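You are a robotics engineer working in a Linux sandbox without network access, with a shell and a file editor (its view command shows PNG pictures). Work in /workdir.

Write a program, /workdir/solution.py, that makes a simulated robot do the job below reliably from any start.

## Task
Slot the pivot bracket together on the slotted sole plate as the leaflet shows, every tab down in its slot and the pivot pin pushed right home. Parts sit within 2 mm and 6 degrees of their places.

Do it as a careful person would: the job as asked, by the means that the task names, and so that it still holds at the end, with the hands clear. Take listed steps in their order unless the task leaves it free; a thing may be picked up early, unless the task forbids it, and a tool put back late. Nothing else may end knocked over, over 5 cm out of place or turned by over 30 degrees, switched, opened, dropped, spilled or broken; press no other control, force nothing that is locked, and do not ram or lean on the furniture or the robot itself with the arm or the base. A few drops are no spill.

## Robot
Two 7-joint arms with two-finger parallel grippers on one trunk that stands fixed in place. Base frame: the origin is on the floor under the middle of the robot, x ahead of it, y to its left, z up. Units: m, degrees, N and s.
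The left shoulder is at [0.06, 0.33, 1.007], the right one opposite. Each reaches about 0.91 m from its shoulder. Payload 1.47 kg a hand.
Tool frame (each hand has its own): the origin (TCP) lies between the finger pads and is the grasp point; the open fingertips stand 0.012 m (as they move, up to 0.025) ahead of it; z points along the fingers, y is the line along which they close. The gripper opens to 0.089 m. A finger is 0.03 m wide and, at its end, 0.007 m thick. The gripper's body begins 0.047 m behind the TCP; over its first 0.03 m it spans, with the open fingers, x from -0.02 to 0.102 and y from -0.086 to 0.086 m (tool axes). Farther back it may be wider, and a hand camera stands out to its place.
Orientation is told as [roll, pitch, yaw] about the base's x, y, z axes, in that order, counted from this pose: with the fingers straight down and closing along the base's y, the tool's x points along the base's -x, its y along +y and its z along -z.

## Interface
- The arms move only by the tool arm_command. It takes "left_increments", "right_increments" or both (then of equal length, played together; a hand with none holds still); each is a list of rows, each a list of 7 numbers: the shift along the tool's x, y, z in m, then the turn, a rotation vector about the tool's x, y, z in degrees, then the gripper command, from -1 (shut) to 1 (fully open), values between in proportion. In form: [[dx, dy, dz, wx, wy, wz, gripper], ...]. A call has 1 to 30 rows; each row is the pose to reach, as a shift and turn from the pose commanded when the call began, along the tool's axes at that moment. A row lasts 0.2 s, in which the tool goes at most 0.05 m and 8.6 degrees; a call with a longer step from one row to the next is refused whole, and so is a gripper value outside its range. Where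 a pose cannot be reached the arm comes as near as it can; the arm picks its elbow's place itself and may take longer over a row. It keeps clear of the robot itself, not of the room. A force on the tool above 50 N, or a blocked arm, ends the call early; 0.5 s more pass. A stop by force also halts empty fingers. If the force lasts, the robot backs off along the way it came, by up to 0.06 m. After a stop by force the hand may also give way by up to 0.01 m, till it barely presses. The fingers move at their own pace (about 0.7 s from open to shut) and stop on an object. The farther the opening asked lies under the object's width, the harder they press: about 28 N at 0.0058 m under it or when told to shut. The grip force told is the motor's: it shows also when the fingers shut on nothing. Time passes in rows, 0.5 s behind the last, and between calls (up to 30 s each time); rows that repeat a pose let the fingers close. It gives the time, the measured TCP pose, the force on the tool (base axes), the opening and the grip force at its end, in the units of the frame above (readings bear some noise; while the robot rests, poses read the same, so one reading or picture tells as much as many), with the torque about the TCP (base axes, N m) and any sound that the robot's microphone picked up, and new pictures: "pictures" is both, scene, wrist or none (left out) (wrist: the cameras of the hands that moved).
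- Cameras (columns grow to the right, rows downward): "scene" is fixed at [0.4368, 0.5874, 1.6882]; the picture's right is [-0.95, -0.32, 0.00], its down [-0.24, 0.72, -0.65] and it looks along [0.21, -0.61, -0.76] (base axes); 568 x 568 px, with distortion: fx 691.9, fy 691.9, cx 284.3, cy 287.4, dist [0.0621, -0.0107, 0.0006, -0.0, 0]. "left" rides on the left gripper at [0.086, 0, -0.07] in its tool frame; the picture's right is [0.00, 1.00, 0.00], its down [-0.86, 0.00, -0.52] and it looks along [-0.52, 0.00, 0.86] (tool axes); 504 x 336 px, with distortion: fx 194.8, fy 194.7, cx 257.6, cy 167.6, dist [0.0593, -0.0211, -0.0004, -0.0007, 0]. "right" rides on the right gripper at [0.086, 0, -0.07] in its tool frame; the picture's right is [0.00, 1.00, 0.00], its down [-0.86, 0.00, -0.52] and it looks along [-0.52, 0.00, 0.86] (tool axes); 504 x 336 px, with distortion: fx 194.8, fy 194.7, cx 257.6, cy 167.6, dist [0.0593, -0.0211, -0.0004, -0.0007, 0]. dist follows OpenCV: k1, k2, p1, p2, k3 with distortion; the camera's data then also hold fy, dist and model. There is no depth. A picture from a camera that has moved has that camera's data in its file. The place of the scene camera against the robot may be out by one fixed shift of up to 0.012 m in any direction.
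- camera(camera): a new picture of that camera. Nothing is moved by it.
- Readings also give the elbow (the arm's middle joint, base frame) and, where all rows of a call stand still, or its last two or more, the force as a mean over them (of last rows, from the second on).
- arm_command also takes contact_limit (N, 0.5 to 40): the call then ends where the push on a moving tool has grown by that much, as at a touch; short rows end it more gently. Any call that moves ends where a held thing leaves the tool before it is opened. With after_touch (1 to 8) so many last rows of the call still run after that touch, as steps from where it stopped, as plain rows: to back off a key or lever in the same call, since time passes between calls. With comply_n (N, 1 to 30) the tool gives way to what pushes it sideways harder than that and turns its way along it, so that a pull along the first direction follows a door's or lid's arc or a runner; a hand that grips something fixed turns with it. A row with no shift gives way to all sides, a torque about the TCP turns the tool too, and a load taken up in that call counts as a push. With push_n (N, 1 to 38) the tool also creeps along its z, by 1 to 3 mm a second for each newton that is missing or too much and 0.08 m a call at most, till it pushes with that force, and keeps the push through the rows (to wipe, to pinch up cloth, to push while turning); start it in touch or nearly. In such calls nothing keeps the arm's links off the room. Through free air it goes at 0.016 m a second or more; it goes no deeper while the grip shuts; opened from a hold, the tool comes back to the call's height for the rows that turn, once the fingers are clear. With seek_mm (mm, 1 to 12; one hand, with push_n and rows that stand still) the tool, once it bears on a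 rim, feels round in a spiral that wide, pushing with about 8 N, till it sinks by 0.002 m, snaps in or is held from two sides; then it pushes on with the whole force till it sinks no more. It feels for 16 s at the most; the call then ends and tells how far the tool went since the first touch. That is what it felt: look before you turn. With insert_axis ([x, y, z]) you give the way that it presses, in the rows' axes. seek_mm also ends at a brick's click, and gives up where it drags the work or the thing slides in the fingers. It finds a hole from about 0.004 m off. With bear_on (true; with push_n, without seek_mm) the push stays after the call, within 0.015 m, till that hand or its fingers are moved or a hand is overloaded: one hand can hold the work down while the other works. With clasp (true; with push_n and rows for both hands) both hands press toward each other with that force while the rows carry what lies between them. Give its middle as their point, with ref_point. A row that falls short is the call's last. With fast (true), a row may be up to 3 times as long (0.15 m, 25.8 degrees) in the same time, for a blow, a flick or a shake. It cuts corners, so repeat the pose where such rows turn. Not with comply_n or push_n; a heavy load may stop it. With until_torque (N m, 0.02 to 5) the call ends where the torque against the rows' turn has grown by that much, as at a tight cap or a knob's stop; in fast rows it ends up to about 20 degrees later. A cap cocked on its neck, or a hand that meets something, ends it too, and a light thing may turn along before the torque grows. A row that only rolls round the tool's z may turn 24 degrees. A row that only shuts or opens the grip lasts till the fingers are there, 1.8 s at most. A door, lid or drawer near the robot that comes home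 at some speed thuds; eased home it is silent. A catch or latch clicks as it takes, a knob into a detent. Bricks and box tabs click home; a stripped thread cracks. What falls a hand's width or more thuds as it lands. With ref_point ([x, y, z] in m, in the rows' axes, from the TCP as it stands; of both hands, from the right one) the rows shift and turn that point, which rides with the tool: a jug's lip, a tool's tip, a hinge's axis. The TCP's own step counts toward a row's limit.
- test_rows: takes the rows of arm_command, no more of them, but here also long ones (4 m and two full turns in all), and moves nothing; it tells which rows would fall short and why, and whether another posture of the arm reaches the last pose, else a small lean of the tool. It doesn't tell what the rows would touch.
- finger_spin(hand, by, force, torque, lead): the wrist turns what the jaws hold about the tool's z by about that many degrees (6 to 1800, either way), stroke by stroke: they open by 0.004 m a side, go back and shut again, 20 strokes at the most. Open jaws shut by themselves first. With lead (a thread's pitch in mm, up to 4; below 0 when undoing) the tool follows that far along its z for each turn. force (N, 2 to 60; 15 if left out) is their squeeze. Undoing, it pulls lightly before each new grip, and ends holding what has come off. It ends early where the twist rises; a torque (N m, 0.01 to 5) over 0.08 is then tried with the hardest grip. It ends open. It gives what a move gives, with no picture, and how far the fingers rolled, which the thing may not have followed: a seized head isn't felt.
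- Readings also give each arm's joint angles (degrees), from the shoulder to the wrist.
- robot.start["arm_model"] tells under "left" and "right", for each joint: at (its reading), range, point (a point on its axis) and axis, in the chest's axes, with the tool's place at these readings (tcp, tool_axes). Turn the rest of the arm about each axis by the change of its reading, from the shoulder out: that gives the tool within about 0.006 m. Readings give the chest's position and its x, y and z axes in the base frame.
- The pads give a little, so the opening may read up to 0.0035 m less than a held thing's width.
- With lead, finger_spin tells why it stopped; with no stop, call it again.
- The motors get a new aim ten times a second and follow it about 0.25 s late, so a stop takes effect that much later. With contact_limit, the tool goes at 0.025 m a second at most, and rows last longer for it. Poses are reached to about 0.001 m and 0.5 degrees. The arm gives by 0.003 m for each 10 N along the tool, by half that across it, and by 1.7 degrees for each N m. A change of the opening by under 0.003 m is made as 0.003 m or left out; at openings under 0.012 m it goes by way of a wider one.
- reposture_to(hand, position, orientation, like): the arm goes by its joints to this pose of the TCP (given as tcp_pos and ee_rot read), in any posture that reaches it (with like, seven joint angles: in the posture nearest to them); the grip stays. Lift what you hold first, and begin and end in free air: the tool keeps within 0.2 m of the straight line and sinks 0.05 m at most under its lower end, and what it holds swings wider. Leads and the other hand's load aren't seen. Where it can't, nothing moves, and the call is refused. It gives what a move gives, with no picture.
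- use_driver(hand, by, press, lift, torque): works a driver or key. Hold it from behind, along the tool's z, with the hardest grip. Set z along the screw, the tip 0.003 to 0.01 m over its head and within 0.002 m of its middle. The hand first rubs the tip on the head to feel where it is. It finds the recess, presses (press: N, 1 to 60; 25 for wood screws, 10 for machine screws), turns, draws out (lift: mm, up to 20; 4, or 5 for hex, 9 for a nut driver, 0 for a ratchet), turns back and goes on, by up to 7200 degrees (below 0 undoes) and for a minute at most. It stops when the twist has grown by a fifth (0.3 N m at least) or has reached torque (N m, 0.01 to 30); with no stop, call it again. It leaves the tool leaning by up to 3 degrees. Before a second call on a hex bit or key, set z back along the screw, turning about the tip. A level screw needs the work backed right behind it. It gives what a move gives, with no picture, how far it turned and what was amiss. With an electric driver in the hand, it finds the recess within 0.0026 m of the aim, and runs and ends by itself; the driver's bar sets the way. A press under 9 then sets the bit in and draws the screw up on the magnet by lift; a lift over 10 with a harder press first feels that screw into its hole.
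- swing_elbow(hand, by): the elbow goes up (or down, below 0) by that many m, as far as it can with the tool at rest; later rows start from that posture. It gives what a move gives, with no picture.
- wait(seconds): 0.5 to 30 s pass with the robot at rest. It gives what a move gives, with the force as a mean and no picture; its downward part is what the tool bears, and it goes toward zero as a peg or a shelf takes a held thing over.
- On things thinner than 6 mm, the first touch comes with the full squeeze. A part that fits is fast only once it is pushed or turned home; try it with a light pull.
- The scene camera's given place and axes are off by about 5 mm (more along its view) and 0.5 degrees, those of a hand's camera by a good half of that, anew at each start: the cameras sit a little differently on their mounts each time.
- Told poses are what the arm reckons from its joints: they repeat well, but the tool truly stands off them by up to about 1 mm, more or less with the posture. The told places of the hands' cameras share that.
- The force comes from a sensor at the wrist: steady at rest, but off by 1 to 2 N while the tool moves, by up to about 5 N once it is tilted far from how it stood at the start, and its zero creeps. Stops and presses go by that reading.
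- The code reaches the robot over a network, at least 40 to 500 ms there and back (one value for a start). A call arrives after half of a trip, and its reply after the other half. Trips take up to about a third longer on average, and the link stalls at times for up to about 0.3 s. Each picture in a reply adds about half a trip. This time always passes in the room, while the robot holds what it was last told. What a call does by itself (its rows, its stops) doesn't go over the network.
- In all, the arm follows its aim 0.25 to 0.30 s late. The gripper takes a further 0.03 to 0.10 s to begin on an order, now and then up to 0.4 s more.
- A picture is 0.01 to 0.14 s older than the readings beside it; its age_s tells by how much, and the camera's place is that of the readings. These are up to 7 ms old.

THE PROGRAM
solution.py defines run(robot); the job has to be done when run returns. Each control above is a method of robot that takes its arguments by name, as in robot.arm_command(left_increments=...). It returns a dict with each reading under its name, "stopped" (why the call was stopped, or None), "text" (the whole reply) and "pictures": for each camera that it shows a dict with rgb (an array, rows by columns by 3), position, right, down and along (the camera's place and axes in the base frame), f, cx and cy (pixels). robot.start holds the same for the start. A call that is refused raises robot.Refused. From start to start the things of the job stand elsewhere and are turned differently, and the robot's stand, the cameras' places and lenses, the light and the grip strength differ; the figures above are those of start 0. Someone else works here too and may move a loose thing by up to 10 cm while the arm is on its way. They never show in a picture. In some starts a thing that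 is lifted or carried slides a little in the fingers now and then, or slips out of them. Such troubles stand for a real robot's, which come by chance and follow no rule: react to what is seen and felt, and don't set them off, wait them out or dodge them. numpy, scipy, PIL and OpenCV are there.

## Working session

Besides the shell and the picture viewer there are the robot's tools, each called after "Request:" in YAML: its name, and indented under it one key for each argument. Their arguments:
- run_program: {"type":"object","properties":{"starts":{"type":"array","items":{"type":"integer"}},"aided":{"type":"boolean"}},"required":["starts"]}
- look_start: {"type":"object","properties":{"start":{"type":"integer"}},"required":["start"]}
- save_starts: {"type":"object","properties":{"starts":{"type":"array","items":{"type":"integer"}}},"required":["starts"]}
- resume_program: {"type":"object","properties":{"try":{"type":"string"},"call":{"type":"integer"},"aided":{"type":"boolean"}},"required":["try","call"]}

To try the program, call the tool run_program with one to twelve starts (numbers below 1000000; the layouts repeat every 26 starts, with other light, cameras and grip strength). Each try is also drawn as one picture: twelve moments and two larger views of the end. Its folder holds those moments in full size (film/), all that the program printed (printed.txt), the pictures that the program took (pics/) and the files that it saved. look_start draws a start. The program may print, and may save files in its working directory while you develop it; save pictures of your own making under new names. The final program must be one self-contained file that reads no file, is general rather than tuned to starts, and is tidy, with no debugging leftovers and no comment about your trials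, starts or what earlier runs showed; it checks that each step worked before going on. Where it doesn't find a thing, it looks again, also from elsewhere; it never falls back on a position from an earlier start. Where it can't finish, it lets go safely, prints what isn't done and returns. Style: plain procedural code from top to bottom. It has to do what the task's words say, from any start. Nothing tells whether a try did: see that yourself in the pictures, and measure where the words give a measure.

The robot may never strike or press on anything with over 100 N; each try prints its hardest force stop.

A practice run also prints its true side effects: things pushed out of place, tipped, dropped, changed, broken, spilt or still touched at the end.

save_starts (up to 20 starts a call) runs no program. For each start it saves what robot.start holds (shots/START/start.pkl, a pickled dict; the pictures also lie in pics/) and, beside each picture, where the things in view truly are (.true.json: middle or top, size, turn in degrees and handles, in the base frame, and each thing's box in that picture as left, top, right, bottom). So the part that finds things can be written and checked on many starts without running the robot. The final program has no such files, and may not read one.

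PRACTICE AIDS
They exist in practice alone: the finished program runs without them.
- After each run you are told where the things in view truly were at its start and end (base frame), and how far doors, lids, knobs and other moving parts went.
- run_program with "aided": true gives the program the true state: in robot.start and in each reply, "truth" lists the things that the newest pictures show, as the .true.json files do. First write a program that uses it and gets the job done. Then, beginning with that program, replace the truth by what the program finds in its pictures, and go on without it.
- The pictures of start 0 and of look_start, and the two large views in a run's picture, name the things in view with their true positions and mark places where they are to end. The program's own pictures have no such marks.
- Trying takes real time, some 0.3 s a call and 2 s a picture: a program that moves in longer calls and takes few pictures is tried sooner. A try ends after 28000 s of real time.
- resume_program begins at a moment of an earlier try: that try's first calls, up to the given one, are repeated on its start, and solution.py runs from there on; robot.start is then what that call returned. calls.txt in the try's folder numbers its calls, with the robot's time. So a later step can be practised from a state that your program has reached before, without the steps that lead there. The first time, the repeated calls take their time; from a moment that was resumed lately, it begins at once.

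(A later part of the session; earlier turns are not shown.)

```bash
cd /workdir && cat src/d_move.py src/e_find.py
```

```text
# ---------------------------------------------------------------- the robot

HANDS = ("left", "right")
HOMES = {"left": (0.44, 0.36), "right": (0.44, -0.3)}
DOWN = frame(np.diag([1.0, -1, -1]))
FULL_OPENING = 0.089
LONGEST_REACH = 0.642
MOUNT = frame(np.array([Y, -unit([0.8556, 0, 0.5176]), unit([-0.5176, 0, 0.8556])]).T, (0.086, 0, -0.07))
state = {}


def begin(robot):
    state.clear()
    state.update(robot=robot, reading=robot.start, things=[], held={}, grip={}, arm={},
                 bench=0.74, side_fence=-0.45, far_fence=0.82, plate_near=False, work_in_doubt=False,
                 mount={hand: MOUNT for hand in HANDS}, opening={hand: FULL_OPENING for hand in HANDS})
    for hand in HANDS:
        model = robot.start["arm_model"][hand]
        joints = np.array(model["point"]) + robot.start["chest position"]
        to_tcp = np.array(model["tcp"]) - model["point"][4]
        length = to_tcp @ unit(model["axis"][6])
        forearm = joints[4] - joints[3]
        state["arm"][hand] = dict(shoulder=joints[0], upper=np.linalg.norm(joints[3] - joints[0]), fore=np.linalg.norm(forearm),
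                                  kink=np.arccos(abs(unit(forearm) @ unit(model["axis"][4]))),
                                  wrist_offset=np.sqrt(to_tcp @ to_tcp - length ** 2), tool_length=abs(length))


def tool_pose(hand):
    told = Rotation.from_euler("xyz", state["reading"][hand + "_ee_rot"], degrees=True).as_matrix()
    return frame(told @ np.diag([-1.0, 1, -1]), state["reading"][hand + "_tcp_pos"])


def finger_gap(hand):
    return state["reading"][hand + "_gripper_width"]


def held_pose(hand):
    return tool_pose(hand) @ state["held"][hand][1]


def has_lost_hold(hand):
    return finger_gap(hand) < state["grip"][hand] - 0.003


def to_wrist(hand, pose):
    """The line from the shoulder to the wrist that this tool pose needs."""
    arm, ahead = state["arm"][hand], pose[:3, 2]
    way = pose[:3, 3] - arm["tool_length"] * ahead - arm["shoulder"]
    return way - arm["wrist_offset"] * unit(way - (way @ ahead) * ahead)


def stretch(hand, pose):
    return np.linalg.norm(to_wrist(hand, pose))


def wrist_and_elbow(hand, pose):
    """With the elbow up: how far the wrist is from straight, where it would flip over (degrees), and the elbow's place."""
    arm, way = state["arm"][hand], to_wrist(hand, pose)
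    distance, along = np.linalg.norm(way), unit(way)
    up = unit(Z - along[2] * along)
    dip = np.arccos(min(1, (distance ** 2 + arm["fore"] ** 2 - arm["upper"] ** 2) / (2 * distance * arm["fore"])))
    down = np.arcsin(-pose[:3, 2] @ (np.cos(dip + arm["kink"]) * up + np.sin(dip + arm["kink"]) * along))
    aside = np.arcsin(np.linalg.det([pose[:3, 2], along, up]))
    return (down + 0.4 * abs(aside)) / DEG, arm["shoulder"] + way - arm["fore"] * (np.cos(dip) * along - np.sin(dip) * up)


def bearing(hand, point):
    way = np.asarray(point) - state["arm"][hand]["shoulder"]
    return np.arctan2(way[1], way[0]) / DEG


def lean_and_spin(hand, pose):
    """The tool's lean from straight down (rotation vector) and its roll from camera-outward (degrees)."""
    axis = np.cross(-Z, pose[:3, 2])
    lean = unit(axis) * np.arccos(np.clip(-pose[2, 2], -1, 1))
    yaw = heading(twist(np.r_[0, 0, 0, -lean]) @ pose)
    return lean, (yaw - bearing(hand, pose[:3, 3]) + 180) % 360 - 180


def tool_at(hand, point, spin=0, lean=(0, 0, 0)):
    return twist(np.r_[point, lean]) @ turn(Z, bearing(hand, point) + spin) @ DOWN


def outward(hand, point, out, aside=0):
    """The lean that points the fingers away from the shoulder and to its left, by so many degrees."""
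    return carry(turn(Z, bearing(hand, point)), [aside * DEG, -out * DEG, 0])


def arm_cost(hand, tools):
    """How awkward these tool poses are for the arm; infinite where it cannot take one of them safely."""
    spare = LONGEST_REACH - max(stretch(hand, tool) for tool in tools)
    spin = abs(lean_and_spin(hand, tools[0])[1]) if spare > 0 else np.inf
    if spin > 165:
        return np.inf
    bends, elbows = zip(*(wrist_and_elbow(hand, tool) for tool in tools))
    wrist = state["arm"][hand]["shoulder"] + to_wrist(hand, tools[0])
    crowded = min(np.linalg.norm(point[:2] - HOMES[other_hand(hand)]) for point in (wrist, tools[0][:3, 3])) < 0.25
    cramped = stretch(hand, tools[0]) < 0.3 or min(elbow[1] for elbow in elbows) < state["side_fence"] + 0.085
    if crowded or cramped or min(bends) < 14:
        return np.inf
    return (spin / 130) ** 4 + (spin / 200) ** 2 + 2 * max(0, 1 - spare / 0.04) ** 2 + max(0, 2 - min(bends) / 15) ** 2


def within_reach(hand, pose):
    """The pose, leant outward about the TCP as far as the arm needs to get there."""
    for out in range(50):
        leant = twist(np.r_[pose[:3, 3], outward(hand, pose[:3, 3], out)]) @ frame(pose[:3, :3])
        if stretch(hand, leant) <= LONGEST_REACH:
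            break
    return leant


def send(paths, aim=None, **options):
    """One call: takes each hand through its poses. Returns why it stopped early, or None.

    aim: the pose that was last commanded, where a touch has kept the tool from reaching it.
    """
    for hand, poses in paths.items():
        origin = inverse(tool_pose(hand) if aim is None else aim)
        grip = float(np.clip(2 * state["opening"][hand] / FULL_OPENING - 1, -1, 1))
        options[hand + "_increments"] = [[*(untwist(origin @ pose) / [1, 1, 1, DEG, DEG, DEG]).tolist(), grip]
                                         for pose in poses]
    state["reading"] = state["robot"].arm_command(**options)
    state["work_in_doubt"] |= "thud" in str(state["reading"].get("heard"))
    if any(has_lost_hold(hand) for hand in state["held"]):
        raise RuntimeError("a part slipped out of the fingers")
    return state["reading"]["stopped"]


def follow(hand, corners, step=0.035, **options):
    """Goes through the poses in straight lines. Returns why it stopped early, or None."""
    poses, last = [], tool_pose(hand)
    for corner in corners:
        distance, angle = apart(last, corner)
        count = int(max(distance / step, angle / 7)) + 1
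        poses += [between(last, corner, (k + 1) / count) for k in range(count)]
        last = corner
    for first in range(0, len(poses), 30):
        distance, angle = apart(tool_pose(hand), poses[first])
        stopped = "fell behind" if distance > 0.049 or angle > 8.5 else send({hand: poses[first:first + 30]}, **options)
        if stopped:
            return stopped
    return None


def set_fingers(openings):
    state["opening"].update(openings)
    return send({hand: [tool_pose(hand)] * 2 for hand in openings})


def look(hand):
    """A picture of the hand's camera, placed by the tool's pose and the camera's mount."""
    view = make_view(state["robot"].camera(camera=hand)["pictures"][hand])
    tool = tool_pose(hand)
    view.update(hand=hand, tool=tool, pose=tool @ state["mount"][hand])
    mask_lumps(view, tool, gripper_lumps(finger_gap(hand))[:7])
    return view


# ---------------------------------------------------------------- keeping clear

def hand_points(width):
    """Points all over the hand's surface, in the tool frame."""
    key = "hand %d" % round(width / MM)
    if key not in state:
        points = []
        for lump in gripper_lumps(width):
            for a, b, c in lump[ConvexHull(lump).simplices]:
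                count = int(max(np.linalg.norm([b - a, c - a, c - b], axis=1)) / 0.004) + 1
                u, v = np.array([(i, j) for i in range(count + 1) for j in range(count + 1 - i)]).T / count
                points.append(a + u[:, None] * (b - a) + v[:, None] * (c - a))
        points = np.vstack(points)
        spacing = np.where(points[:, 2:] > -0.02, 0.003, np.where(points[:, 2:] > -0.13, 0.006, 0.02))
        state[key] = points[np.unique(np.c_[np.round(points / spacing), spacing], axis=0, return_index=True)[1]]
    return state[key]


def others_than(*left_out):
    """(shape, pose) of the things that are known to stand on the bench."""
    return [(SHAPES[thing["name"]], thing["pose"]) for thing in state["things"]
            if thing["known"] and not any(thing is other for other in left_out)]


def distances(points, things, far):
    """How far each point is from the nearest of the things, up to `far`."""
    least = np.full(len(points), far)
    low = np.flatnonzero(points[:, 2] < max([pose[2, 3] for _, pose in things], default=0) + 0.06 + far)
    for shape, pose in things:
        near = low[np.abs(points[low, :2] - pose[:2, 3]).max(1) < 0.135 + far]
        for body in shape if len(near) else ():
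            local = carry(inverse(pose @ body["place"]), points[near]) / MM
            boxed = np.clip(local, body["low"], body["high"])
            cells = np.round((boxed[:, :2] - body["corner"]) / CELL).astype(int)
            beside = body["distance"][cells[:, 1], cells[:, 0]]
            least[near] = np.minimum(least[near], np.hypot(np.linalg.norm(local - boxed, axis=1), beside) * MM)
    return least


def clearance(points, things, far=0.03):
    """The least distance from the points to the things and the bench, up to `far`."""
    return min(points[:, 2].min() - state["bench"], distances(points, things, far).min())


def fence_room(points):
    """Room to the wall beside the kit and to the leaflet, which leans back behind the farthest thing."""
    ahead = state["far_fence"] + 0.55 * (points[:, 2] - state["bench"]) - points[:, 0]
    return min(ahead.min(), points[:, 1].min() - state["side_fence"])


def way_up(tool):
    """The steepest direction in the plane of the pads: the way the hand comes to a part and leaves it."""
    return unit(Z - tool[2, 1] * tool[:3, 1])


def backed_off(tool, distance):
    return shift(distance * way_up(tool)) @ tool


def moving_points(hand):
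    points = hand_points(max(finger_gap(hand), state["opening"][hand]))
    if hand in state["held"]:
        part, in_hand = state["held"][hand]
        points = np.vstack([points, carry(in_hand, outline(part["name"]))])
    return points


def swing(hand, start, goal, height):
    """Poses from above the start to above the goal, no lower than the height, never past the wrist's stop."""
    (lean_a, spin_a), (lean_b, spin_b) = lean_and_spin(hand, start), lean_and_spin(hand, goal)
    a, b = (np.r_[pose[:2, 3], max(pose[2, 3], height)] for pose in (start, goal))
    degrees = np.hypot(abs(spin_b - spin_a) + abs(bearing(hand, a) - bearing(hand, b)), np.linalg.norm(lean_b - lean_a) / DEG)
    count = int(max(np.linalg.norm(b - a) / 0.03, degrees / 6.5)) + 1
    return [within_reach(hand, tool_at(hand, a + (b - a) * share, spin_a + (spin_b - spin_a) * share,
                                       lean_a + (lean_b - lean_a) * share)) for share in np.linspace(0, 1, count + 1)]


def move(hand, corners, step=0.035):
    stopped = follow(hand, corners, step)
    distance, angle = apart(tool_pose(hand), corners[-1])
    if stopped or distance > 0.012 or angle > 5:
        raise RuntimeError("a move was cut short (%s)" % (stopped or "out of reach").split(";")[0])


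def travel(hand, goal):
    """Up, across at the lowest height that clears everything, and down to the goal."""
    start, things, points = tool_pose(hand), others_than(), moving_points(hand)
    for height in min(start[2, 3], goal[2, 3]) + np.arange(0, 0.25, 0.015):
        across = swing(hand, start, goal, height)
        if all(clearance(carry(pose, points), things) > 0.014 for pose in across):
            break
    move(hand, across + [goal])
    if apart(tool_pose(hand), goal)[0] > 0.002:
        move(hand, [goal])


def level_legs(first, last, yaw, share, aside):
    """Poses of a part at height zero, along two straight legs that meet so far along and aside of the direct way."""
    tip = untwist(turn(Z, -yaw) @ frame(last[:3, :3] @ first[:3, :3].T))
    a, b = first[:3, 3] * [1, 1, 0], last[:3, 3] * [1, 1, 0]
    via = a + share * (b - a) + aside * unit(np.cross(Z, b - a))
    legs = []
    for begin, end, since, until in ((a, via, 0, share), (via, b, share, 1)):
        degrees = (until - since) * np.hypot(yaw, np.linalg.norm(tip) / DEG)
        count = int(max(np.linalg.norm(end - begin) / 0.008, degrees / 3)) + 2
        legs.append([shift(point) @ turn(Z, yaw * done) @ twist(tip * done) @ frame(first[:3, :3])
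                     for point, done in zip(np.linspace(begin, end, count), np.linspace(since, until, count))])
    return legs


def carrying_legs(hand, start, goal):
    """Two level stretches of tool poses that take the held part from over the start to over the goal.

    The way is kept low, short, off the bosses and back from the bench's edge, in case the part is lost on it.
    """
    part, in_hand = state["held"][hand]
    things, points, body = others_than(), moving_points(hand), outline(part["name"])
    bosses = np.array([pose[:2, 3] for shape, pose in things if shape is SHAPES["boss"]] + [(0, 0)])
    margin, shyness = (0.005, 4) if part["name"] == "boss" else (0.008, 0.5)
    first, last = start @ in_hand, goal @ in_hand
    yaw = np.diff([bearing(hand, tool[:3, 3]) + lean_and_spin(hand, tool)[1] for tool in (start, goal)])[0]
    lowest, queue = min(first[2, 3], last[2, 3]), []
    for share, aside in itertools.product((0.15, 0.4, 0.6, 0.85), (0, 0.025, -0.025, 0.05, -0.05, 0.08, -0.08, 0.12, -0.12)):
        legs, risks = level_legs(first, last, yaw, share, aside), []
        for leg in legs:
            gaps = np.array([np.linalg.norm(carry(pose, body[::5])[:, None, :2] - bosses, axis=2).min() for pose in leg])
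            brink = np.maximum(0, 0.64 - np.array([pose[0, 3] for pose in leg])) / 0.05
            risks.append(0.015 + apart(leg[0], leg[-1])[0] * np.mean(1 + shyness * (gaps < 0.024) + brink))
        queue.append((0.025 * sum(risks), len(queue), legs, risks, np.zeros(2), 0))
    heapq.heapify(queue)
    while queue:
        cost, index, legs, risks, rises, cleared = heapq.heappop(queue)
        tools = [[raised(pose, lowest + rise) @ inverse(in_hand) for pose in leg] for leg, rise in zip(legs, rises)]
        while cleared < 2 and all(stretch(hand, tool) < LONGEST_REACH + 0.003
                                  and clearance(carry(tool, points), things, 0.012) > margin
                                  for offset in (0, 2, 1, 3) for tool in tools[cleared][::1 - 2 * cleared][offset::4]):
            cleared += 1
        if cleared == 2:
            return tools
        rises[cleared] += 0.006
        if rises[cleared] < abs(last[2, 3] - first[2, 3]) + 0.12:
            heapq.heappush(queue, (cost + 0.006 * risks[cleared], index, legs, risks, rises, cleared))
    return [swing(hand, start, goal, max(start[2, 3], goal[2, 3]) + 0.08)]


def carry_to(hand, goal, lift):
    """Lifts the held part by so much and brings the tool to the goal."""
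    corners = [within_reach(hand, raised(tool_pose(hand), lift))]
    legs = carrying_legs(hand, corners[0], goal)
    print("   carry heights", [round((l[0][2, 3] - corners[0][2, 3]) / MM) for l in legs], "goal %.0f" % ((goal - corners[0])[2, 3] / MM), "via", np.round(legs[0][-1][:2, 3], 3))  # DBG
    for leg in legs:
        move(hand, corners + leg[:1], step=0.01)
        move(hand, leg[2:-1:2] + leg[-1:], step=0.018)
        corners = []
    if apart(tool_pose(hand), goal)[0] > 0.002:
        move(hand, [goal], step=0.012)


def home_pose(hand):
    return tool_at(hand, (*HOMES[hand], state["bench"] + 0.25))


def unwind(hand):
    """Takes the arm home by its joints, into its plain posture: elbow up and clear of the wall, camera outward."""
    pose = home_pose(hand)
    angles = Rotation.from_matrix(pose[:3, :3] @ np.diag([-1.0, 1, -1])).as_euler("xyz", degrees=True)
    state["reading"] = state["robot"].reposture_to(hand=hand, position=pose[:3, 3].tolist(), orientation=angles.tolist(),
                                                   like=[8, -15, -6, 125, 0, 70, 0])


def park(*hands):
    for hand in hands:
        pose = tool_pose(hand)
        if apart(pose, home_pose(hand))[0] > 0.02:
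            follow(hand, [within_reach(hand, raised(pose, max(0, state["bench"] + 0.21 - pose[2, 3])))])
            unwind(hand)


def other_hand(hand):
    return HANDS[hand == "left"]

# ---------------------------------------------------------------- finding the kit

BENCH_AREA = ((0.5, 0.92), (-0.58, 0.42))
LEVEL = (4, 4, 1, 0, 0, 3)
ANY_WAY = (4, 4, 4, 8, 8, 8)


def things_named(name):
    return [thing for thing in state["things"] if thing["name"] == name]


def loose(name):
    return [part for part in things_named(name) if part["seat"] is None]


def middle_of(thing):
    return carry(thing["pose"], MIDDLES[thing["name"]])


def add_thing(name, pose):
    """Notes a thing. It is not `known` while it is held or lost, and `astray` once it had to be found again."""
    state["things"].append(dict(name=name, pose=pose, seat=None, known=True, astray=False))
    return state["things"][-1]


def put_sole(pose):
    """Notes where the sole plate is, and with it the parts that are seated on it."""
    for thing in state["things"]:
        if thing["name"] == "sole":
            thing["pose"] = pose
        elif thing["seat"] is not None:
            thing["pose"] = pose @ thing["seat"]


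def sole_pose():
    return things_named("sole")[0]["pose"]


def gaze(hand, point, distance, spin=0, out=0, aside=0):
    """A tool pose from which the camera sees the point clear of the fingers."""
    sight = MOUNT[:3, 3] + distance * unit([-0.33, 0, 0.94])
    for more in range(0, 50, 2):
        pose = tool_at(hand, point, spin, outward(hand, point, out + more, aside)) @ shift(-sight)
        if stretch(hand, pose) < LONGEST_REACH - 0.01:
            break
    return pose


def look_from(hand, pose):
    """A picture from this pose, or from above it where it is not well over all that may stand on the bench."""
    travel(hand, within_reach(hand, raised(pose, max(0, state["bench"] + 0.16 - pose[2, 3]))))
    return look(hand)


def overview(spin=0):
    """Pictures of the whole bench."""
    views = []
    for hand, spots in (("left", [(0.6, 0.3), (0.8, 0.28), (0.8, 0.08), (0.6, 0.05)]),
                        ("right", [(0.6, -0.32), (0.8, -0.33), (0.8, -0.13), (0.62, -0.1)])):
        park(other_hand(hand))
        state["opening"][hand] = FULL_OPENING
        views += [look_from(hand, gaze(hand, (x, y, state["bench"]), 0.27, spin, 15 + abs(spin) / 3)) for x, y in spots]
    return views


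def close_views(point, count=6):
    """Pictures of a spot from near by and from sides as different as the arms have room for."""
    things, points, options = others_than(), hand_points(FULL_OPENING)[::3], []
    for hand, distance, out, aside, spin in itertools.product(HANDS, (0.21, 0.27), (0, 20, 40), (0, 30, -30), (0, 60, -60, 120, -120)):
        tool = gaze(hand, point, distance, spin, out, aside)
        cost, placed, sight = arm_cost(hand, [tool]), carry(tool, points), unit(point - (tool @ MOUNT)[:3, 3])
        if (cost < 2.5 and sight[2] < -0.7 and placed[:, 2].min() > state["bench"] + 0.075
                and fence_room(placed) > 0.03 and clearance(placed, things, 0.04) > 0.035):
            options.append(dict(hand=hand, tool=tool, spin=spin, sight=sight, cost=cost / 12 + 3 * distance))
    if not options:
        return close_views(point + 0.03 * unit(sole_pose()[:3, 3] - point) + 0.005 * Z, count)
    chosen = []
    for _ in range(min(count, len(options))):
        chosen.append(min(options, key=lambda option: option["cost"] - min(
            [np.linalg.norm(option["sight"] - other["sight"]) for other in chosen], default=-option["sight"][2])))
    views = []
    for option in sorted(chosen, key=lambda option: (option["hand"], option["spin"])):
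        park(other_hand(option["hand"]))
        state["opening"][option["hand"]] = FULL_OPENING
        travel(option["hand"], option["tool"])
        views.append(look(option["hand"]))
    return views


def best_fit(shape, poses, views, slack=LEVEL, others=(), reaches=(4, 2.5, 1.5)):
    fits = [fit(shape, pose, views, slack, reaches, others) for pose in poses]
    return max(fits, key=lambda found: found["match"] * min(1, found["count"] / 60))


def calibrate(views, sole):
    """Finds how the hand cameras sit on their mounts, and the sole plate's pose, from views of that plate."""
    sightings = []
    for view in views:
        found = fit(SHAPES["sole"], sole, [view], (8, 8, 8, 1, 1, 2), (9, 6, 4, 2.5, 1.5, 1.2))
        if found["match"] > 0.5 and found["count"] > 200:
            spread = 3 * np.linalg.inv(found["information"]) + np.diag([0.35 * MM] * 3 + [0.06 * DEG] * 3) ** 2
            sightings.append((view, inverse(view["pose"]) @ found["pose"], np.linalg.cholesky(np.linalg.inv(spread)).T))
    if any(sum(view["hand"] == hand for view, _, _ in sightings) < 4 for hand in HANDS):
        return None

    def unpack(x):
        mounts = {"left": MOUNT @ twist(x[:6]), "right": MOUNT @ twist(x[6:12])}
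        return mounts, flat_pose(*(sole[:3, 3] + x[12:15]), heading(sole) + x[15] / DEG)

    def misfit(x):
        mounts, plate = unpack(x)
        rows = [weight @ untwist(inverse(plate) @ view["tool"] @ mounts[view["hand"]] @ seen)
                for view, seen, weight in sightings]
        return np.concatenate(rows + [x[:12] / np.tile([3 * MM] * 3 + [0.4 * DEG] * 3, 2)])

    state["mount"], plate = unpack(least_squares(misfit, np.zeros(16), loss="soft_l1", f_scale=2, x_scale=1e-3).x)
    for view in views:
        view["pose"] = view["tool"] @ state["mount"][view["hand"]]
    return plate


def find_level(name, views, region=BENCH_AREA):
    """Finds a rack with its parts, the deck, the pin or the sole plate; None if it is not to be seen."""
    shape = SHAPES[name] + [body for part, place in WITH_IT.get(name, ()) if part in NEEDED for body in moved(SHAPES[part], place)]
    yaws = range(0, 360 if name in ("pin", "rib rack") else 180, 2)
    others = others_than(*things_named(name))
    poses = search(PIN_PLAN if name == "pin" else SHAPES[name], views, state["bench"] + STANDS[name], region,
                   range(0, 180, 2) if name == "rib rack" else yaws, 8 if name == "pin" else 4)
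    if name in ("pin", "rib rack"):
        middle = shift(-0.022 if name == "pin" else 0, 0, 0)
        poses += [pose @ middle @ turn(Z, 180) @ inverse(middle) for pose in poses]
    poses = [pose for pose in poses if all(np.linalg.norm(pose[:2, 3] - other[:2, 3]) > 0.04 for _, other in others)]
    found = best_fit(shape, poses, views, others=others) if poses else None
    return found["pose"] if found and found["match"] > 0.4 else None


def brass_share(view, pose, others):
    """How much of a boss at this pose the view shows as brass; None where it shows too little of it."""
    if "brass" not in view:
        view["brass"] = cv2.dilate(brass(view).astype(np.uint8), np.ones((3, 3), np.uint8))
    points = carry(pose, [(x * MM, y * MM, z * MM) for x, y in arc(0, 0, 10) for z in (3, 8, 13)])
    pixels, shown = project(view, points)
    at = np.clip(np.round(pixels).astype(int), 0, np.array(view["free"].shape[::-1]) - 1)
    shown &= view["free"][at[:, 1], at[:, 0]] & ~hidden(view["pose"][:3, 3], points, others)
    return view["brass"][at[shown, 1], at[shown, 0]].mean() if shown.mean() > 0.5 else None


def find_bosses(views, others):
    """Poses of the bosses that stand on the bench, surest first."""
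    level = state["bench"] + STANDS["boss"]
    spots = []
    for view in views:
        blobs = cv2.morphologyEx(brass(view).astype(np.uint8), cv2.MORPH_CLOSE, np.ones((5, 5), np.uint8))
        _, _, stats, middles = cv2.connectedComponentsWithStats(blobs)
        for spot, area in zip(on_level(view, middles, level + 0.008)[1:], stats[1:, cv2.CC_STAT_AREA]):
            size = np.sqrt(area) * np.linalg.norm(spot - view["pose"][:3, 3]) / view["f"][0]
            if 0.008 < size < 0.06 and all(low - 0.02 < v < high for v, (low, high) in zip(spot, BENCH_AREA)):
                spots.append(spot)
    found = []
    for spot in spots:
        if any(np.linalg.norm(spot[:2] - pose[:2, 3]) < 0.012 and merit > 0.35 for merit, pose in found):
            continue
        starts = [flat_pose(spot[0] + dx, spot[1] + dy, level, 0) for dx, dy in ((0, 0), (4e-3, 0), (-4e-3, 0), (0, 4e-3), (0, -4e-3))]
        near = sorted((view for view in views if brass_share(view, starts[0], others) is not None),
                      key=lambda view: np.linalg.norm(view["pose"][:3, 3] - spot))[:5]
        if near:
            best = best_fit(SHAPES["boss"], starts, near, (6, 6, 0.5, 0, 0, 0), others)
            shares = [brass_share(view, best["pose"], others) or 0 for view in near]
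            found.append((best["match"] * min(1, 1.5 * np.median(shares)), best["pose"]))
    poses = []
    for merit, pose in sorted(found, key=lambda entry: -entry[0]):
        if merit > 0.25 and all(apart(pose, other)[0] > 0.02 for other in poses):
            poses.append(pose)
    return poses


def find_or_look_again(name, views):
    """The level pose of a thing; as long as it is not seen, pictures from elsewhere are added to the views."""
    for spin in (0, -45, 45):
        if spin:
            views += overview(spin)
        pose = find_level(name, views)
        if pose is not None:
            return pose
    raise RuntimeError("the %s is not to be seen" % name)


def survey():
    """Looks the bench over, calibrates the hand cameras on the sole plate and notes where everything is."""
    for hand in HANDS:
        unwind(hand)
    views = overview()
    for distance in (0.22, 0.19, 0.25):
        sole = find_or_look_again("sole", views)
        for hand in HANDS[::-1]:
            park(other_hand(hand))
            views += [look_from(hand, gaze(hand, sole[:3, 3], distance, *way))
                      for way in ((-85, 10, -15), (-30, 35, 15), (30, 0, -20), (85, 10, 15))]
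        sole = calibrate(views, sole)
        if sole is not None:
            break
    else:
        raise RuntimeError("the cameras could not be set up on the sole plate")
    state.update(bench=sole[2, 3] - STANDS["sole"], things=[])
    add_thing("sole", sole)
    for name in ("rib rack", "deck", "cheek rack", "pin"):
        pose = levelled(find_or_look_again(name, views), state["bench"] + STANDS[name])
        add_thing(name, pose)
        for other, place in WITH_IT[name]:
            add_thing(other, pose @ place)
    for pose in find_bosses(views, others_than())[:NEEDED["boss"]]:
        add_thing("boss", levelled(pose, state["bench"] + STANDS["boss"]))
    state["side_fence"] = min(thing["pose"][1, 3] - (0.19 if thing["name"] == "deck" else 0.07) for thing in state["things"])
    state["far_fence"] = max(state["far_fence"], *(thing["pose"][0, 3] + 0.025 for thing in state["things"]))
    while len(things_named("boss")) < NEEDED["boss"]:
        add_thing("boss", sole)["known"] = False
```

```bash
cd /workdir && cat src/e_search.py src/f_plan.py
```

```text
# ---------------------------------------------------------------- finding again what has fallen or been moved

def free_seats(name):
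    taken = [part["seat"] for part in things_named(name) if part["seat"] is not None]
    return [seat for seat in SEATS[name] if all(apart(seat, other)[0] > 0.01 for other in taken)]


def is_on_plate(point):
    return bool(np.all(np.abs(carry(inverse(sole_pose()), point)[:2]) < (0.12, 0.08)))


def lose(part):
    part.update(known=False, seat=None)


def note_pose(part, pose):
    """Notes where a lost part was found, and whether that is in one of its seats."""
    name = part["name"]
    part.update(pose=pose, known=True, astray=True)
    for seat in [twin for seat in free_seats(name) for twin in twins(name, seat)]:
        distance, angle = apart(sole_pose() @ seat, pose)
        if distance < 0.0022 and angle < (10 if name == "boss" else 4):
            part.update(pose=sole_pose() @ seat, seat=seat)


def fit_work(views):
    """The pose in which close views show the sole plate with all that is seated on it."""
    built = [thing for thing in state["things"] if thing["name"] == "sole" or thing["seat"] is not None]
    shape = [body for thing in built for body in moved(SHAPES[thing["name"]], inverse(sole_pose()) @ thing["pose"])]
    others = others_than(*built) + [(SHAPES[part["name"]], held_pose(hand)) for hand, (part, _) in state["held"].items()]
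    found = fit(shape, sole_pose(), views, (6, 6, 1, 0.1, 0.1, 3), (5, 3, 2, 1.5, 1.2), others)
    print("   sole fit", round(found["match"], 2), found["count"], six(sole_pose(), found["pose"]))  # DBG
    if found["match"] < 0.4:
        raise RuntimeError("the sole plate is not where it was")
    return found["pose"]


def check_work():
    """Looks at the work from all round: notes where the plate lies, and which parts have left their seats."""
    sole = things_named("sole")[0]
    views = close_views(sole["pose"][:3, 3] + 0.01 * Z)
    found = fit(SHAPES["sole"], sole["pose"], views, (10, 10, 0.3, 0, 0, 5), (9, 6, 4, 2.5, 1.5), others_than(sole))
    pose = found["pose"] if found["match"] > 0.4 else find_or_look_again("sole", overview())
    put_sole(levelled(min(twins("sole", pose), key=lambda twin: apart(twin, sole["pose"])[1]), sole["pose"][2, 3]))
    seated = [part for name in NEEDED for part in things_named(name) if part["seat"] is not None]
    for part in seated:
        found = fit(SHAPES[part["name"]], part["pose"], views, (2, 2, 2, 1, 1, 1), (3, 2, 1.5), others_than(part))
        print("   still", part["name"], round(found["match"], 2), found["count"], six(part["pose"], found["pose"]))  # DBG
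        in_place = found["match"] > 0.42 and apart(part["pose"], found["pose"])[0] < 0.0022
        if part["name"] in ("boss", seated[-1]["name"]) and found["count"] > 40 and not in_place:
            lose(part)
    state["work_in_doubt"] = False


def boss_pose(views, point):
    """How the boss near this point lies, or None where there is none."""
    others, floors = others_than(), np.array([state["bench"]] + [sole_pose()[2, 3]] * is_on_plate(point))
    starts = [resting_boss(np.r_[point[:2], floor], yaw, tilt)
              for floor in floors for tilt in BOSS_TILTS for yaw in range(0, 360, 30 if tilt % 180 else 360)]
    found = best_fit(SHAPES["boss"], starts, views, ANY_WAY, others, (6, 4, 2.5, 1.5, 1.2))
    pose = found["pose"]
    print("  boss seen", np.round(pose[:3, 3], 3), round(tilt_of(pose)), round(found["match"], 2), found["count"])  # DBG
    if found["match"] < 0.45:
        return None
    tilt = min(BOSS_TILTS, key=lambda usual: abs(usual - tilt_of(pose)))
    tilt = tilt if abs(tilt - tilt_of(pose)) < 9 else tilt_of(pose)
    yaw, middle = np.arctan2(pose[1, 2], pose[0, 2]) / DEG, carry(pose, MIDDLES["boss"])
    lowest = middle[2] - carry(resting_boss(np.zeros(3), 0, tilt), MIDDLES["boss"])[2]
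    floor = floors[np.abs(floors - lowest).argmin()]
    return resting_boss(np.r_[middle[:2], floor if abs(floor - lowest) < 0.003 else lowest], yaw, tilt)


def find_boss_again(boss):
    """Where a lost boss lies: first it is sought round its last place, then all over the bench."""
    def is_new(pose):
        return pose is not None and all(apart(pose, other["pose"])[0] > 0.015 for other in things_named("boss") if other["known"])

    last = middle_of(boss)
    for spin in (None, 0, -45, 45):
        views = close_views(last) if spin is None else overview(spin)
        poses = find_bosses(views, [other for other in others_than() if other[0] is not SHAPES["boss"]])
        for pose in filter(is_new, poses):
            point = carry(pose, MIDDLES["boss"])
            near = spin is None and np.linalg.norm(point - last) < 0.05
            pose = boss_pose(views if near else close_views(point), point)
            if is_new(pose):
                return pose
    return None


def part_pose(part, views, spot):
    """The best fit of a lost rib, deck, cheek or pin to these views of a spot, however it lies; or None."""
    name, others, bench = part["name"], others_than(), state["bench"]
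    points, tangents = edge_cloud(views, np.r_[spot[:2] - 0.16, bench - 0.004], np.r_[spot[:2] + 0.16, bench + 0.125])
    new = ((points[:, 2] > bench + 0.0025) & (distances(points, others, 0.003) > 0.0025) & (points[:, 1] < BENCH_AREA[1][1])
           & (points[:, 0] < state["far_fence"] + 0.05 + 0.55 * (points[:, 2] - bench)))
    starts = [part["pose"]]
    if new.sum() > 50:
        starts += cloud_poses(SHAPES[name] + PIN_PLAN * (name == "pin"), points[new], tangents[new], bench)
    centre, fits = shift((outline(name).min(0) + outline(name).max(0)) / 2), []
    for _ in range(2):
        fits += [fit(SHAPES[name], pose, views, (6, 6, 6, 10, 10, 10), (5, 3, 2, 1.5, 1.2), others) for pose in starts]
        fits = sorted((found for found in fits if found["count"] > 30 * len(views) and all(
            np.linalg.norm(carry(found["pose"], MIDDLES[name]) - middle_of(other)) > 0.006
            for other in things_named(name) if other["known"])), key=lambda found: -found["match"])
        starts = [found["pose"] @ centre @ change @ inverse(centre) for found in fits[:2]
                  for change in (turn(X, 180), turn(Z, 180), *(shift(0.004 * way) for way in (X, -X, Y, -Y, Z, -Z)))]
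    print("  part seen", name, np.round(spot[:2], 2), len(views), new.sum(), [round(float(f["match"]), 2) for f in fits[:8]], fits and (fits[0]["count"], np.round(carry(fits[0]["pose"], MIDDLES[name]), 3), round(tilt_of(fits[0]["pose"]))))  # DBG
    return fits[0] if fits else None


def right_way_up(name, pose):
    """The deck is the same on both faces, and the pin all round."""
    if name == "deck" and pose[2, 2] < 0:
        return pose @ shift(2 * MIDDLES[name]) @ turn(X, 180)
    if name == "pin":
        return pose @ turn(X, np.arctan2(-pose[2, 1], pose[2, 2]) / DEG)
    return pose


def find_part_again(part):
    """Where a lost part lies: first it is sought round its last place, then all over the bench."""
    last, level = middle_of(part), state["bench"] + 0.015
    spots = [np.array([x, y, level]) for x in (0.6, 0.78) for y in np.arange(state["side_fence"] + 0.12, 0.36, 0.2)]
    for spot in [np.r_[last[:2], level]] + sorted(spots, key=lambda spot: np.linalg.norm(spot - last)):
        found = part_pose(part, close_views(spot), spot)
        if found and found["match"] > 0.4:
            middle = carry(found["pose"], MIDDLES[part["name"]])
            if found["match"] < 0.55 or np.linalg.norm(middle - spot) > 0.07:
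                found = part_pose(dict(part, pose=found["pose"]), close_views(middle, 8), middle)
            if found and found["match"] > 0.47:
                return right_way_up(part["name"], found["pose"])
    return None


def find_again(part):
    """Looks for a lost part and notes where it lies; whether it was found."""
    pose = find_boss_again(part) if part["name"] == "boss" else find_part_again(part)
    if pose is not None:
        note_pose(part, pose)
    return pose is not None


# ---------------------------------------------------------------- choosing a hold

PLAY = 0.012    # by which the fingers stand wider than the part that they come to or leave
# How far each part is lifted out of its rack, and how far short of its seat it is brought before it is felt in.
LIFTS = {"boss": 0.012, "long rib": 0.02, "cross rib": 0.02, "deck": 0.012, "cheek": 0.028, "pin": 0.02}
STANDOFFS = {"boss": 0.011, "long rib": 0.011, "cross rib": 0.047, "deck": 0.011, "cheek": 0.057, "pin": 0.074}


def make_hold(tips, width, cost, tilt=0, along=0):
    """A hold from the pose of the fingertips in the part's frame; the tool leans by the tilt in the plane of its pads."""
    return dict(tool=tips @ turn(Y, tilt) @ shift(along * MM, 0, -finger_tip(width * MM)), width=width * MM, cost=cost)


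def usual_holds(name):
    most = {"boss": 50, "long rib": 30, "cross rib": 10, "deck": 15, "cheek": 35, "pin": 15}[name]
    for tilt in range(0, most + 1, 5):
        sin, tan = np.sin(tilt * DEG), np.tan(tilt * DEG)
        x, z, along, width = {"boss": (0, 2.5 + (15 - tilt / 5) * sin, tilt / 5, 24),
                              "long rib": (12 * tan, 14 + 15 * sin, 0, 5),
                              "cross rib": (10 * tan, 19 + 15 * sin, 0, 5),
                              "deck": (0, -12 - 5 * sin, 0, 60),
                              "cheek": (14 * tan, 14 + 15 * sin, 0, 5),
                              "pin": (18.5, -14, 0, 24)}[name]
        yield make_hold(at_mm(x, 0, z, 180 * (name == "pin")) @ DOWN, width, (tilt / 25) ** 2, tilt, along)


def spare_holds(name):
    """Holds for a part that lies astray: off its middle, less deep, or by the edges of one that lies flat."""
    face_on = turn(X, 90)
    for tilt in (0, 15, -15, 30, -30):
        corner, cost = -15 * np.sign(tilt), (tilt / 20) ** 2
        if name in ("long rib", "cross rib"):
            for x in (0, 42, -42) if abs(tilt) < 30 else ():
                yield make_hold(at_mm(x, 0, 14 + 15 * abs(np.sin(tilt * DEG))) @ DOWN, 5, cost + 0.5 + abs(x) / 40, tilt)
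        if name == "deck":
            for x, z in itertools.product((0, 30, -30), (-4, 0.8)):
                yield make_hold(at_mm(x, 0, z) @ DOWN, 60, cost + 1 + abs(x) / 20 + z / 5, tilt, -corner)
        if name == "pin":
            for yaw in (180, 0):
                yield make_hold(at_mm(18.5, 0, -9 + 15 * abs(np.sin(tilt * DEG)), yaw) @ DOWN, 24, cost + 1.5 - yaw / 180, tilt)
        edges = {"long rib": [(0, 20, 0, 40), (39, 20, 0, 50), (-39, 20, 0, 50)], "cross rib": [(0, 20, 0, 40)],
                 "cheek": [(0, 12, 90, 52), (0, -18, 90, 30)]}.get(name, ())
        for (x, z, yaw, width), flip, depth in itertools.product(edges, (0, 180), (7, 1.7)):
            tips = at_mm(x, depth, z) @ face_on @ turn(Z, yaw + flip) @ DOWN
            yield make_hold(tips, width, cost + 1 + abs(x) / 20 + (z < 0) / 2 - depth / 7, tilt, -corner)


def cramped_holds():
    """Holds for a boss that stands far off or close to other things, in fine steps."""
    for tilt, along, z, yaw in itertools.product((*range(-20, 20, 5), *range(20, 61, 10)), (0, 9, -9), (3, 7), (0, 5, 10)):
        rise = (15 - along * np.sign(tilt)) * abs(np.sin(tilt * DEG))
        if along * tilt >= 0:
            yield make_hold(at_mm(0, 0, z + rise, yaw) @ DOWN, 24, (tilt / 40) ** 2 + abs(along) / 12 + z / 10, tilt, along)


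def holds(part):
    return [*usual_holds(part["name"]), *(spare_holds(part["name"]) if part["astray"] else ())]


def before_seat(name, goal, distance):
    """The part's pose so far short of its goal: the pin goes in along its axis, all else from above."""
    return goal @ shift(distance * (X if name == "pin" else Z))


def room_cost(tool, opening, things):
    """How tight it is for the hand to come to this pose; infinite where it would touch something."""
    points = carry(tool, hand_points(opening))
    room = fence_room(points)
    for back in (0, 0.015, 0.03, 0.05):
        room = min(room, clearance(points + back * way_up(tool), things, 0.008))
        if room < 0.0012:
            return np.inf
    return 2 * max(0, 1 - room / 0.006) ** 2


def cheapest(hand, poses, hold, way_out, things, since=None):
    """Of these poses of a part, the one in which the hand holds it most easily: (cost, pose).

    since: the tool pose from which the hand comes, without its wrist flipping over.
    """
    tools = [pose @ hold["tool"] for pose in poses]
    costs = [arm_cost(hand, [tool, way_out(pose) @ hold["tool"]]) if tilt_of(tool) > 118 else np.inf
             for pose, tool in zip(poses, tools)]
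    best = (np.inf, 0)
    for k in np.argsort(costs):
        if costs[k] < best[0] and (since is None or tilt_of(since) > 160
                                   or all(wrist_and_elbow(hand, tool)[0] > 6 for tool in swing(hand, since, tools[k], 0))):
            best = min(best, (costs[k] + room_cost(tools[k], hold["width"] + PLAY, things), k))
    return best[0], poses[best[1]]


def best_pick(hand, part, hold, poses=None, since=None):
    return cheapest(hand, poses or twins(part["name"], part["pose"]), hold,
                    lambda pose: raised(pose, LIFTS[part["name"]]), others_than(part), since)


def best_goal(hand, part, hold, goals, since=None):
    name = part["name"]
    return cheapest(hand, [twin for goal in goals for twin in twins(name, goal)], hold,
                    lambda pose: before_seat(name, pose, STANDOFFS[name]), others_than(part), since)


def ways_to(part, goals, choices=None):
    """For each goal, the easiest way to bring the part there with one hand, or None."""
    best = [None] * len(goals)
    for hold, hand in itertools.product(sorted(choices or holds(part), key=lambda hold: hold["cost"]), HANDS):
        bounds = np.array([way["cost"] if way else np.inf for way in best])
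        if (hold["cost"] < bounds).any():
            cost, pose = best_pick(hand, part, hold)
            cost += hold["cost"]
            for n in np.flatnonzero(cost < bounds):
                last, goal = best_goal(hand, part, hold, [goals[n]], pose @ hold["tool"])
                if cost + last < bounds[n]:
                    best[n] = dict(cost=cost + last, part=part, hand=hand, hold=hold, pose=pose, goal=goal)
    return [way and dict(way, cost=way["cost"] + 3 * apart(way["pose"], way["goal"])[0]) for way in best]


def easiest(ways):
    return min(filter(None, ways), key=lambda way: way["cost"], default=None)


def shared_ways(parts, goals):
    """Ways (or None) that share the goals out, so that no part is left with too hard a one."""
    ways = [ways_to(part, goals) for part in parts]
    costs = np.reshape([[way["cost"] ** 2 if way else 1e4 for way in row] for row in ways], (len(parts), len(goals)))
    return [ways[row][col] for row, col in zip(*linear_sum_assignment(costs))]


def hands_apart(give, take):
    """Whether one hand can come to its hold on a part, and the other then leave its own, without touching."""
    giver, taker = (carry(hold["tool"], hand_points(hold["width"] + PLAY)) for hold in (give, take))
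    ways = [-take["tool"][:3, 2], give["tool"][:3, 2]]
    tree = cKDTree(giver)
    return all(tree.query(taker[::2] + back * way, distance_upper_bound=0.008)[0].min() > 0.008
               for way in ways for back in (0, 0.015, 0.03, 0.05))


def meeting_poses(giver, part, give, take):
    """(cost, pose of the part) for the places at which the hands can meet over the bench, leaning toward each other."""
    a, b = give["tool"][:3, 2], take["tool"][:3, 2]
    across, down = unit(a - b) * (1 if giver == "right" else -1), unit(a + b)
    attitude = frame(np.array([Y, -Z, -X]).T @ np.array([across, down, np.cross(across, down)]))
    for yaw, out, height in itertools.product((0, 25, -25), (0, 20), (0.08, 0.11, 0.14, 0.17)):
        pose = (shift(0.62, sole_pose()[1, 3], state["bench"] + height) @ turn(Z, yaw) @ turn(Y, -out)
                @ attitude @ shift(-MIDDLES[part["name"]]))
        yield 5 * height + sum(arm_cost(hand, [pose @ hold["tool"], pose @ hold["tool"] @ shift(0, 0, -0.08)])
                               for hand, hold in ((giver, give), (other_hand(giver), take))), pose


def is_open(name, goal):
    """Whether no loose part lies where one of this kind is to go."""
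    strays = [(SHAPES[part["name"]], part["pose"]) for part in state["things"]
              if part["astray"] and part["known"] and part["seat"] is None and part["name"] != name]
    return all(distances(carry(before_seat(name, goal, back), outline(name)), strays, 0.004).min() > 0.003
               for back in np.arange(0, STANDOFFS[name] + 0.02, 0.01))


def relay_way(part, goals):
    """The easiest way to lift a part with one hand and to hand it to the other, which seats it; or None."""
    name, things, best = part["name"], others_than(part), None
    picks = {hand: [(hold, *best_pick(hand, part, hold)) for hold in holds(part)] for hand in HANDS}
    puts = {hand: [(hold, *best_goal(hand, part, hold, goals)) for hold in holds(part)] for hand in HANDS}
    pairs = [(give["cost"] + first + take["cost"] + last, hand, give, pose, take, goal) for hand in HANDS
             for give, first, pose in picks[hand] for take, last, goal in puts[other_hand(hand)] if first + last < np.inf]
    for cost, hand, give, pose, take, goal in sorted(pairs, key=lambda pair: pair[0]):
        for twin in twins(name, np.eye(4)) if not best or cost + 0.4 < best["cost"] else ():
            turned = dict(take, tool=twin @ take["tool"])
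            if give["tool"][:3, 2] @ turned["tool"][:3, 2] > 0.6 or not hands_apart(give, turned):
                continue
            for more, meeting in sorted(meeting_poses(hand, part, give, turned), key=lambda entry: entry[0]):
                if cost + more < (best["cost"] if best else np.inf) and all(
                        clearance(carry(meeting @ hold["tool"], hand_points(hold["width"] + PLAY)), things) > 0.025
                        for hold in (give, turned)):
                    best = dict(cost=cost + more, part=part, hand=hand, hold=give, pose=pose, meeting=meeting,
                                second=turned, goal=goal @ twin)
    return best


def free_spots(part, allowed=lambda spot: True):
    """The nearest spots on the bench with room to set the part down and to take it again."""
    others, room = others_than(part), 0.021 + np.linalg.norm(outline(part["name"]) - MIDDLES[part["name"]], axis=1).max()
    spots = [np.array([x, y, state["bench"]]) for x in np.arange(0.55, 0.76, 0.02)
             for y in sole_pose()[1, 3] + np.arange(-0.26, 0.27, 0.02)]
    spots.sort(key=lambda spot: np.linalg.norm(spot - part["pose"][:3, 3]) + 0.5 * spot[0])
    return list(itertools.islice((spot for spot in spots if allowed(spot) and spot[1] > state["side_fence"] + 0.12
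                                  and distances(spot + np.outer([0.005, 0.02], Z), others, room).min() >= room), 4))


def fetching_way(boss, allowed=lambda spot: True):
    """The easiest way to bring an upright boss to a free spot on the bench, or None."""
    goals = [resting_boss(spot, 0, 0) for spot in free_spots(boss, allowed)]
    return easiest(ways_to(boss, goals)) or easiest(ways_to(boss, goals, list(cramped_holds())))


def standing_way(boss):
    """The easiest way to stand a fallen boss on the bench or else to lay it so that this can be done next, or None."""
    tilt, spots = tilt_of(boss["pose"]), free_spots(boss)
    poses = twins("boss", boss["pose"]) if tilt > 179 else [boss["pose"]]
    for new_tilt in (0, 90):
        best = None
        for lean, flip, hand in itertools.product(sorted(range(-55, 56, 5), key=abs), (0, 180), HANDS):
            leans = np.array([lean, lean - tilt + new_tilt])
            heights = np.array([carry(resting_boss(np.zeros(3), 0, either), MIDDLES["boss"])[2] for either in (tilt, new_tilt)])
            depth = min(0.007, *((heights - 0.0018 - 0.015 * np.abs(np.sin(leans * DEG))) / np.cos(leans * DEG)))
            cost = np.square(leans / 40).sum()
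            if np.abs(leans).max() > 55 or depth < -0.003 or best and cost > best["cost"]:
                continue
            hold = make_hold(shift(MIDDLES["boss"]) @ turn(Y, lean - tilt) @ turn(Z, flip) @ DOWN @ shift(0, 0, depth), 24, cost)
            first, pose = best_pick(hand, boss, hold, poses)
            if first < np.inf and spots:
                goals = [resting_boss(spot, bearing(hand, spot) + yaw, new_tilt) for spot in spots
                         for yaw in (range(90, 271, 15) if new_tilt else range(0, 360, 15))]
                last, goal = best_pick(hand, boss, hold, goals, pose @ hold["tool"])
                if cost + first + last < (best["cost"] if best else np.inf):
                    best = dict(cost=cost + first + last, part=boss, hand=hand, hold=hold, pose=pose, goal=goal)
        if best:
            return best
    return None
```

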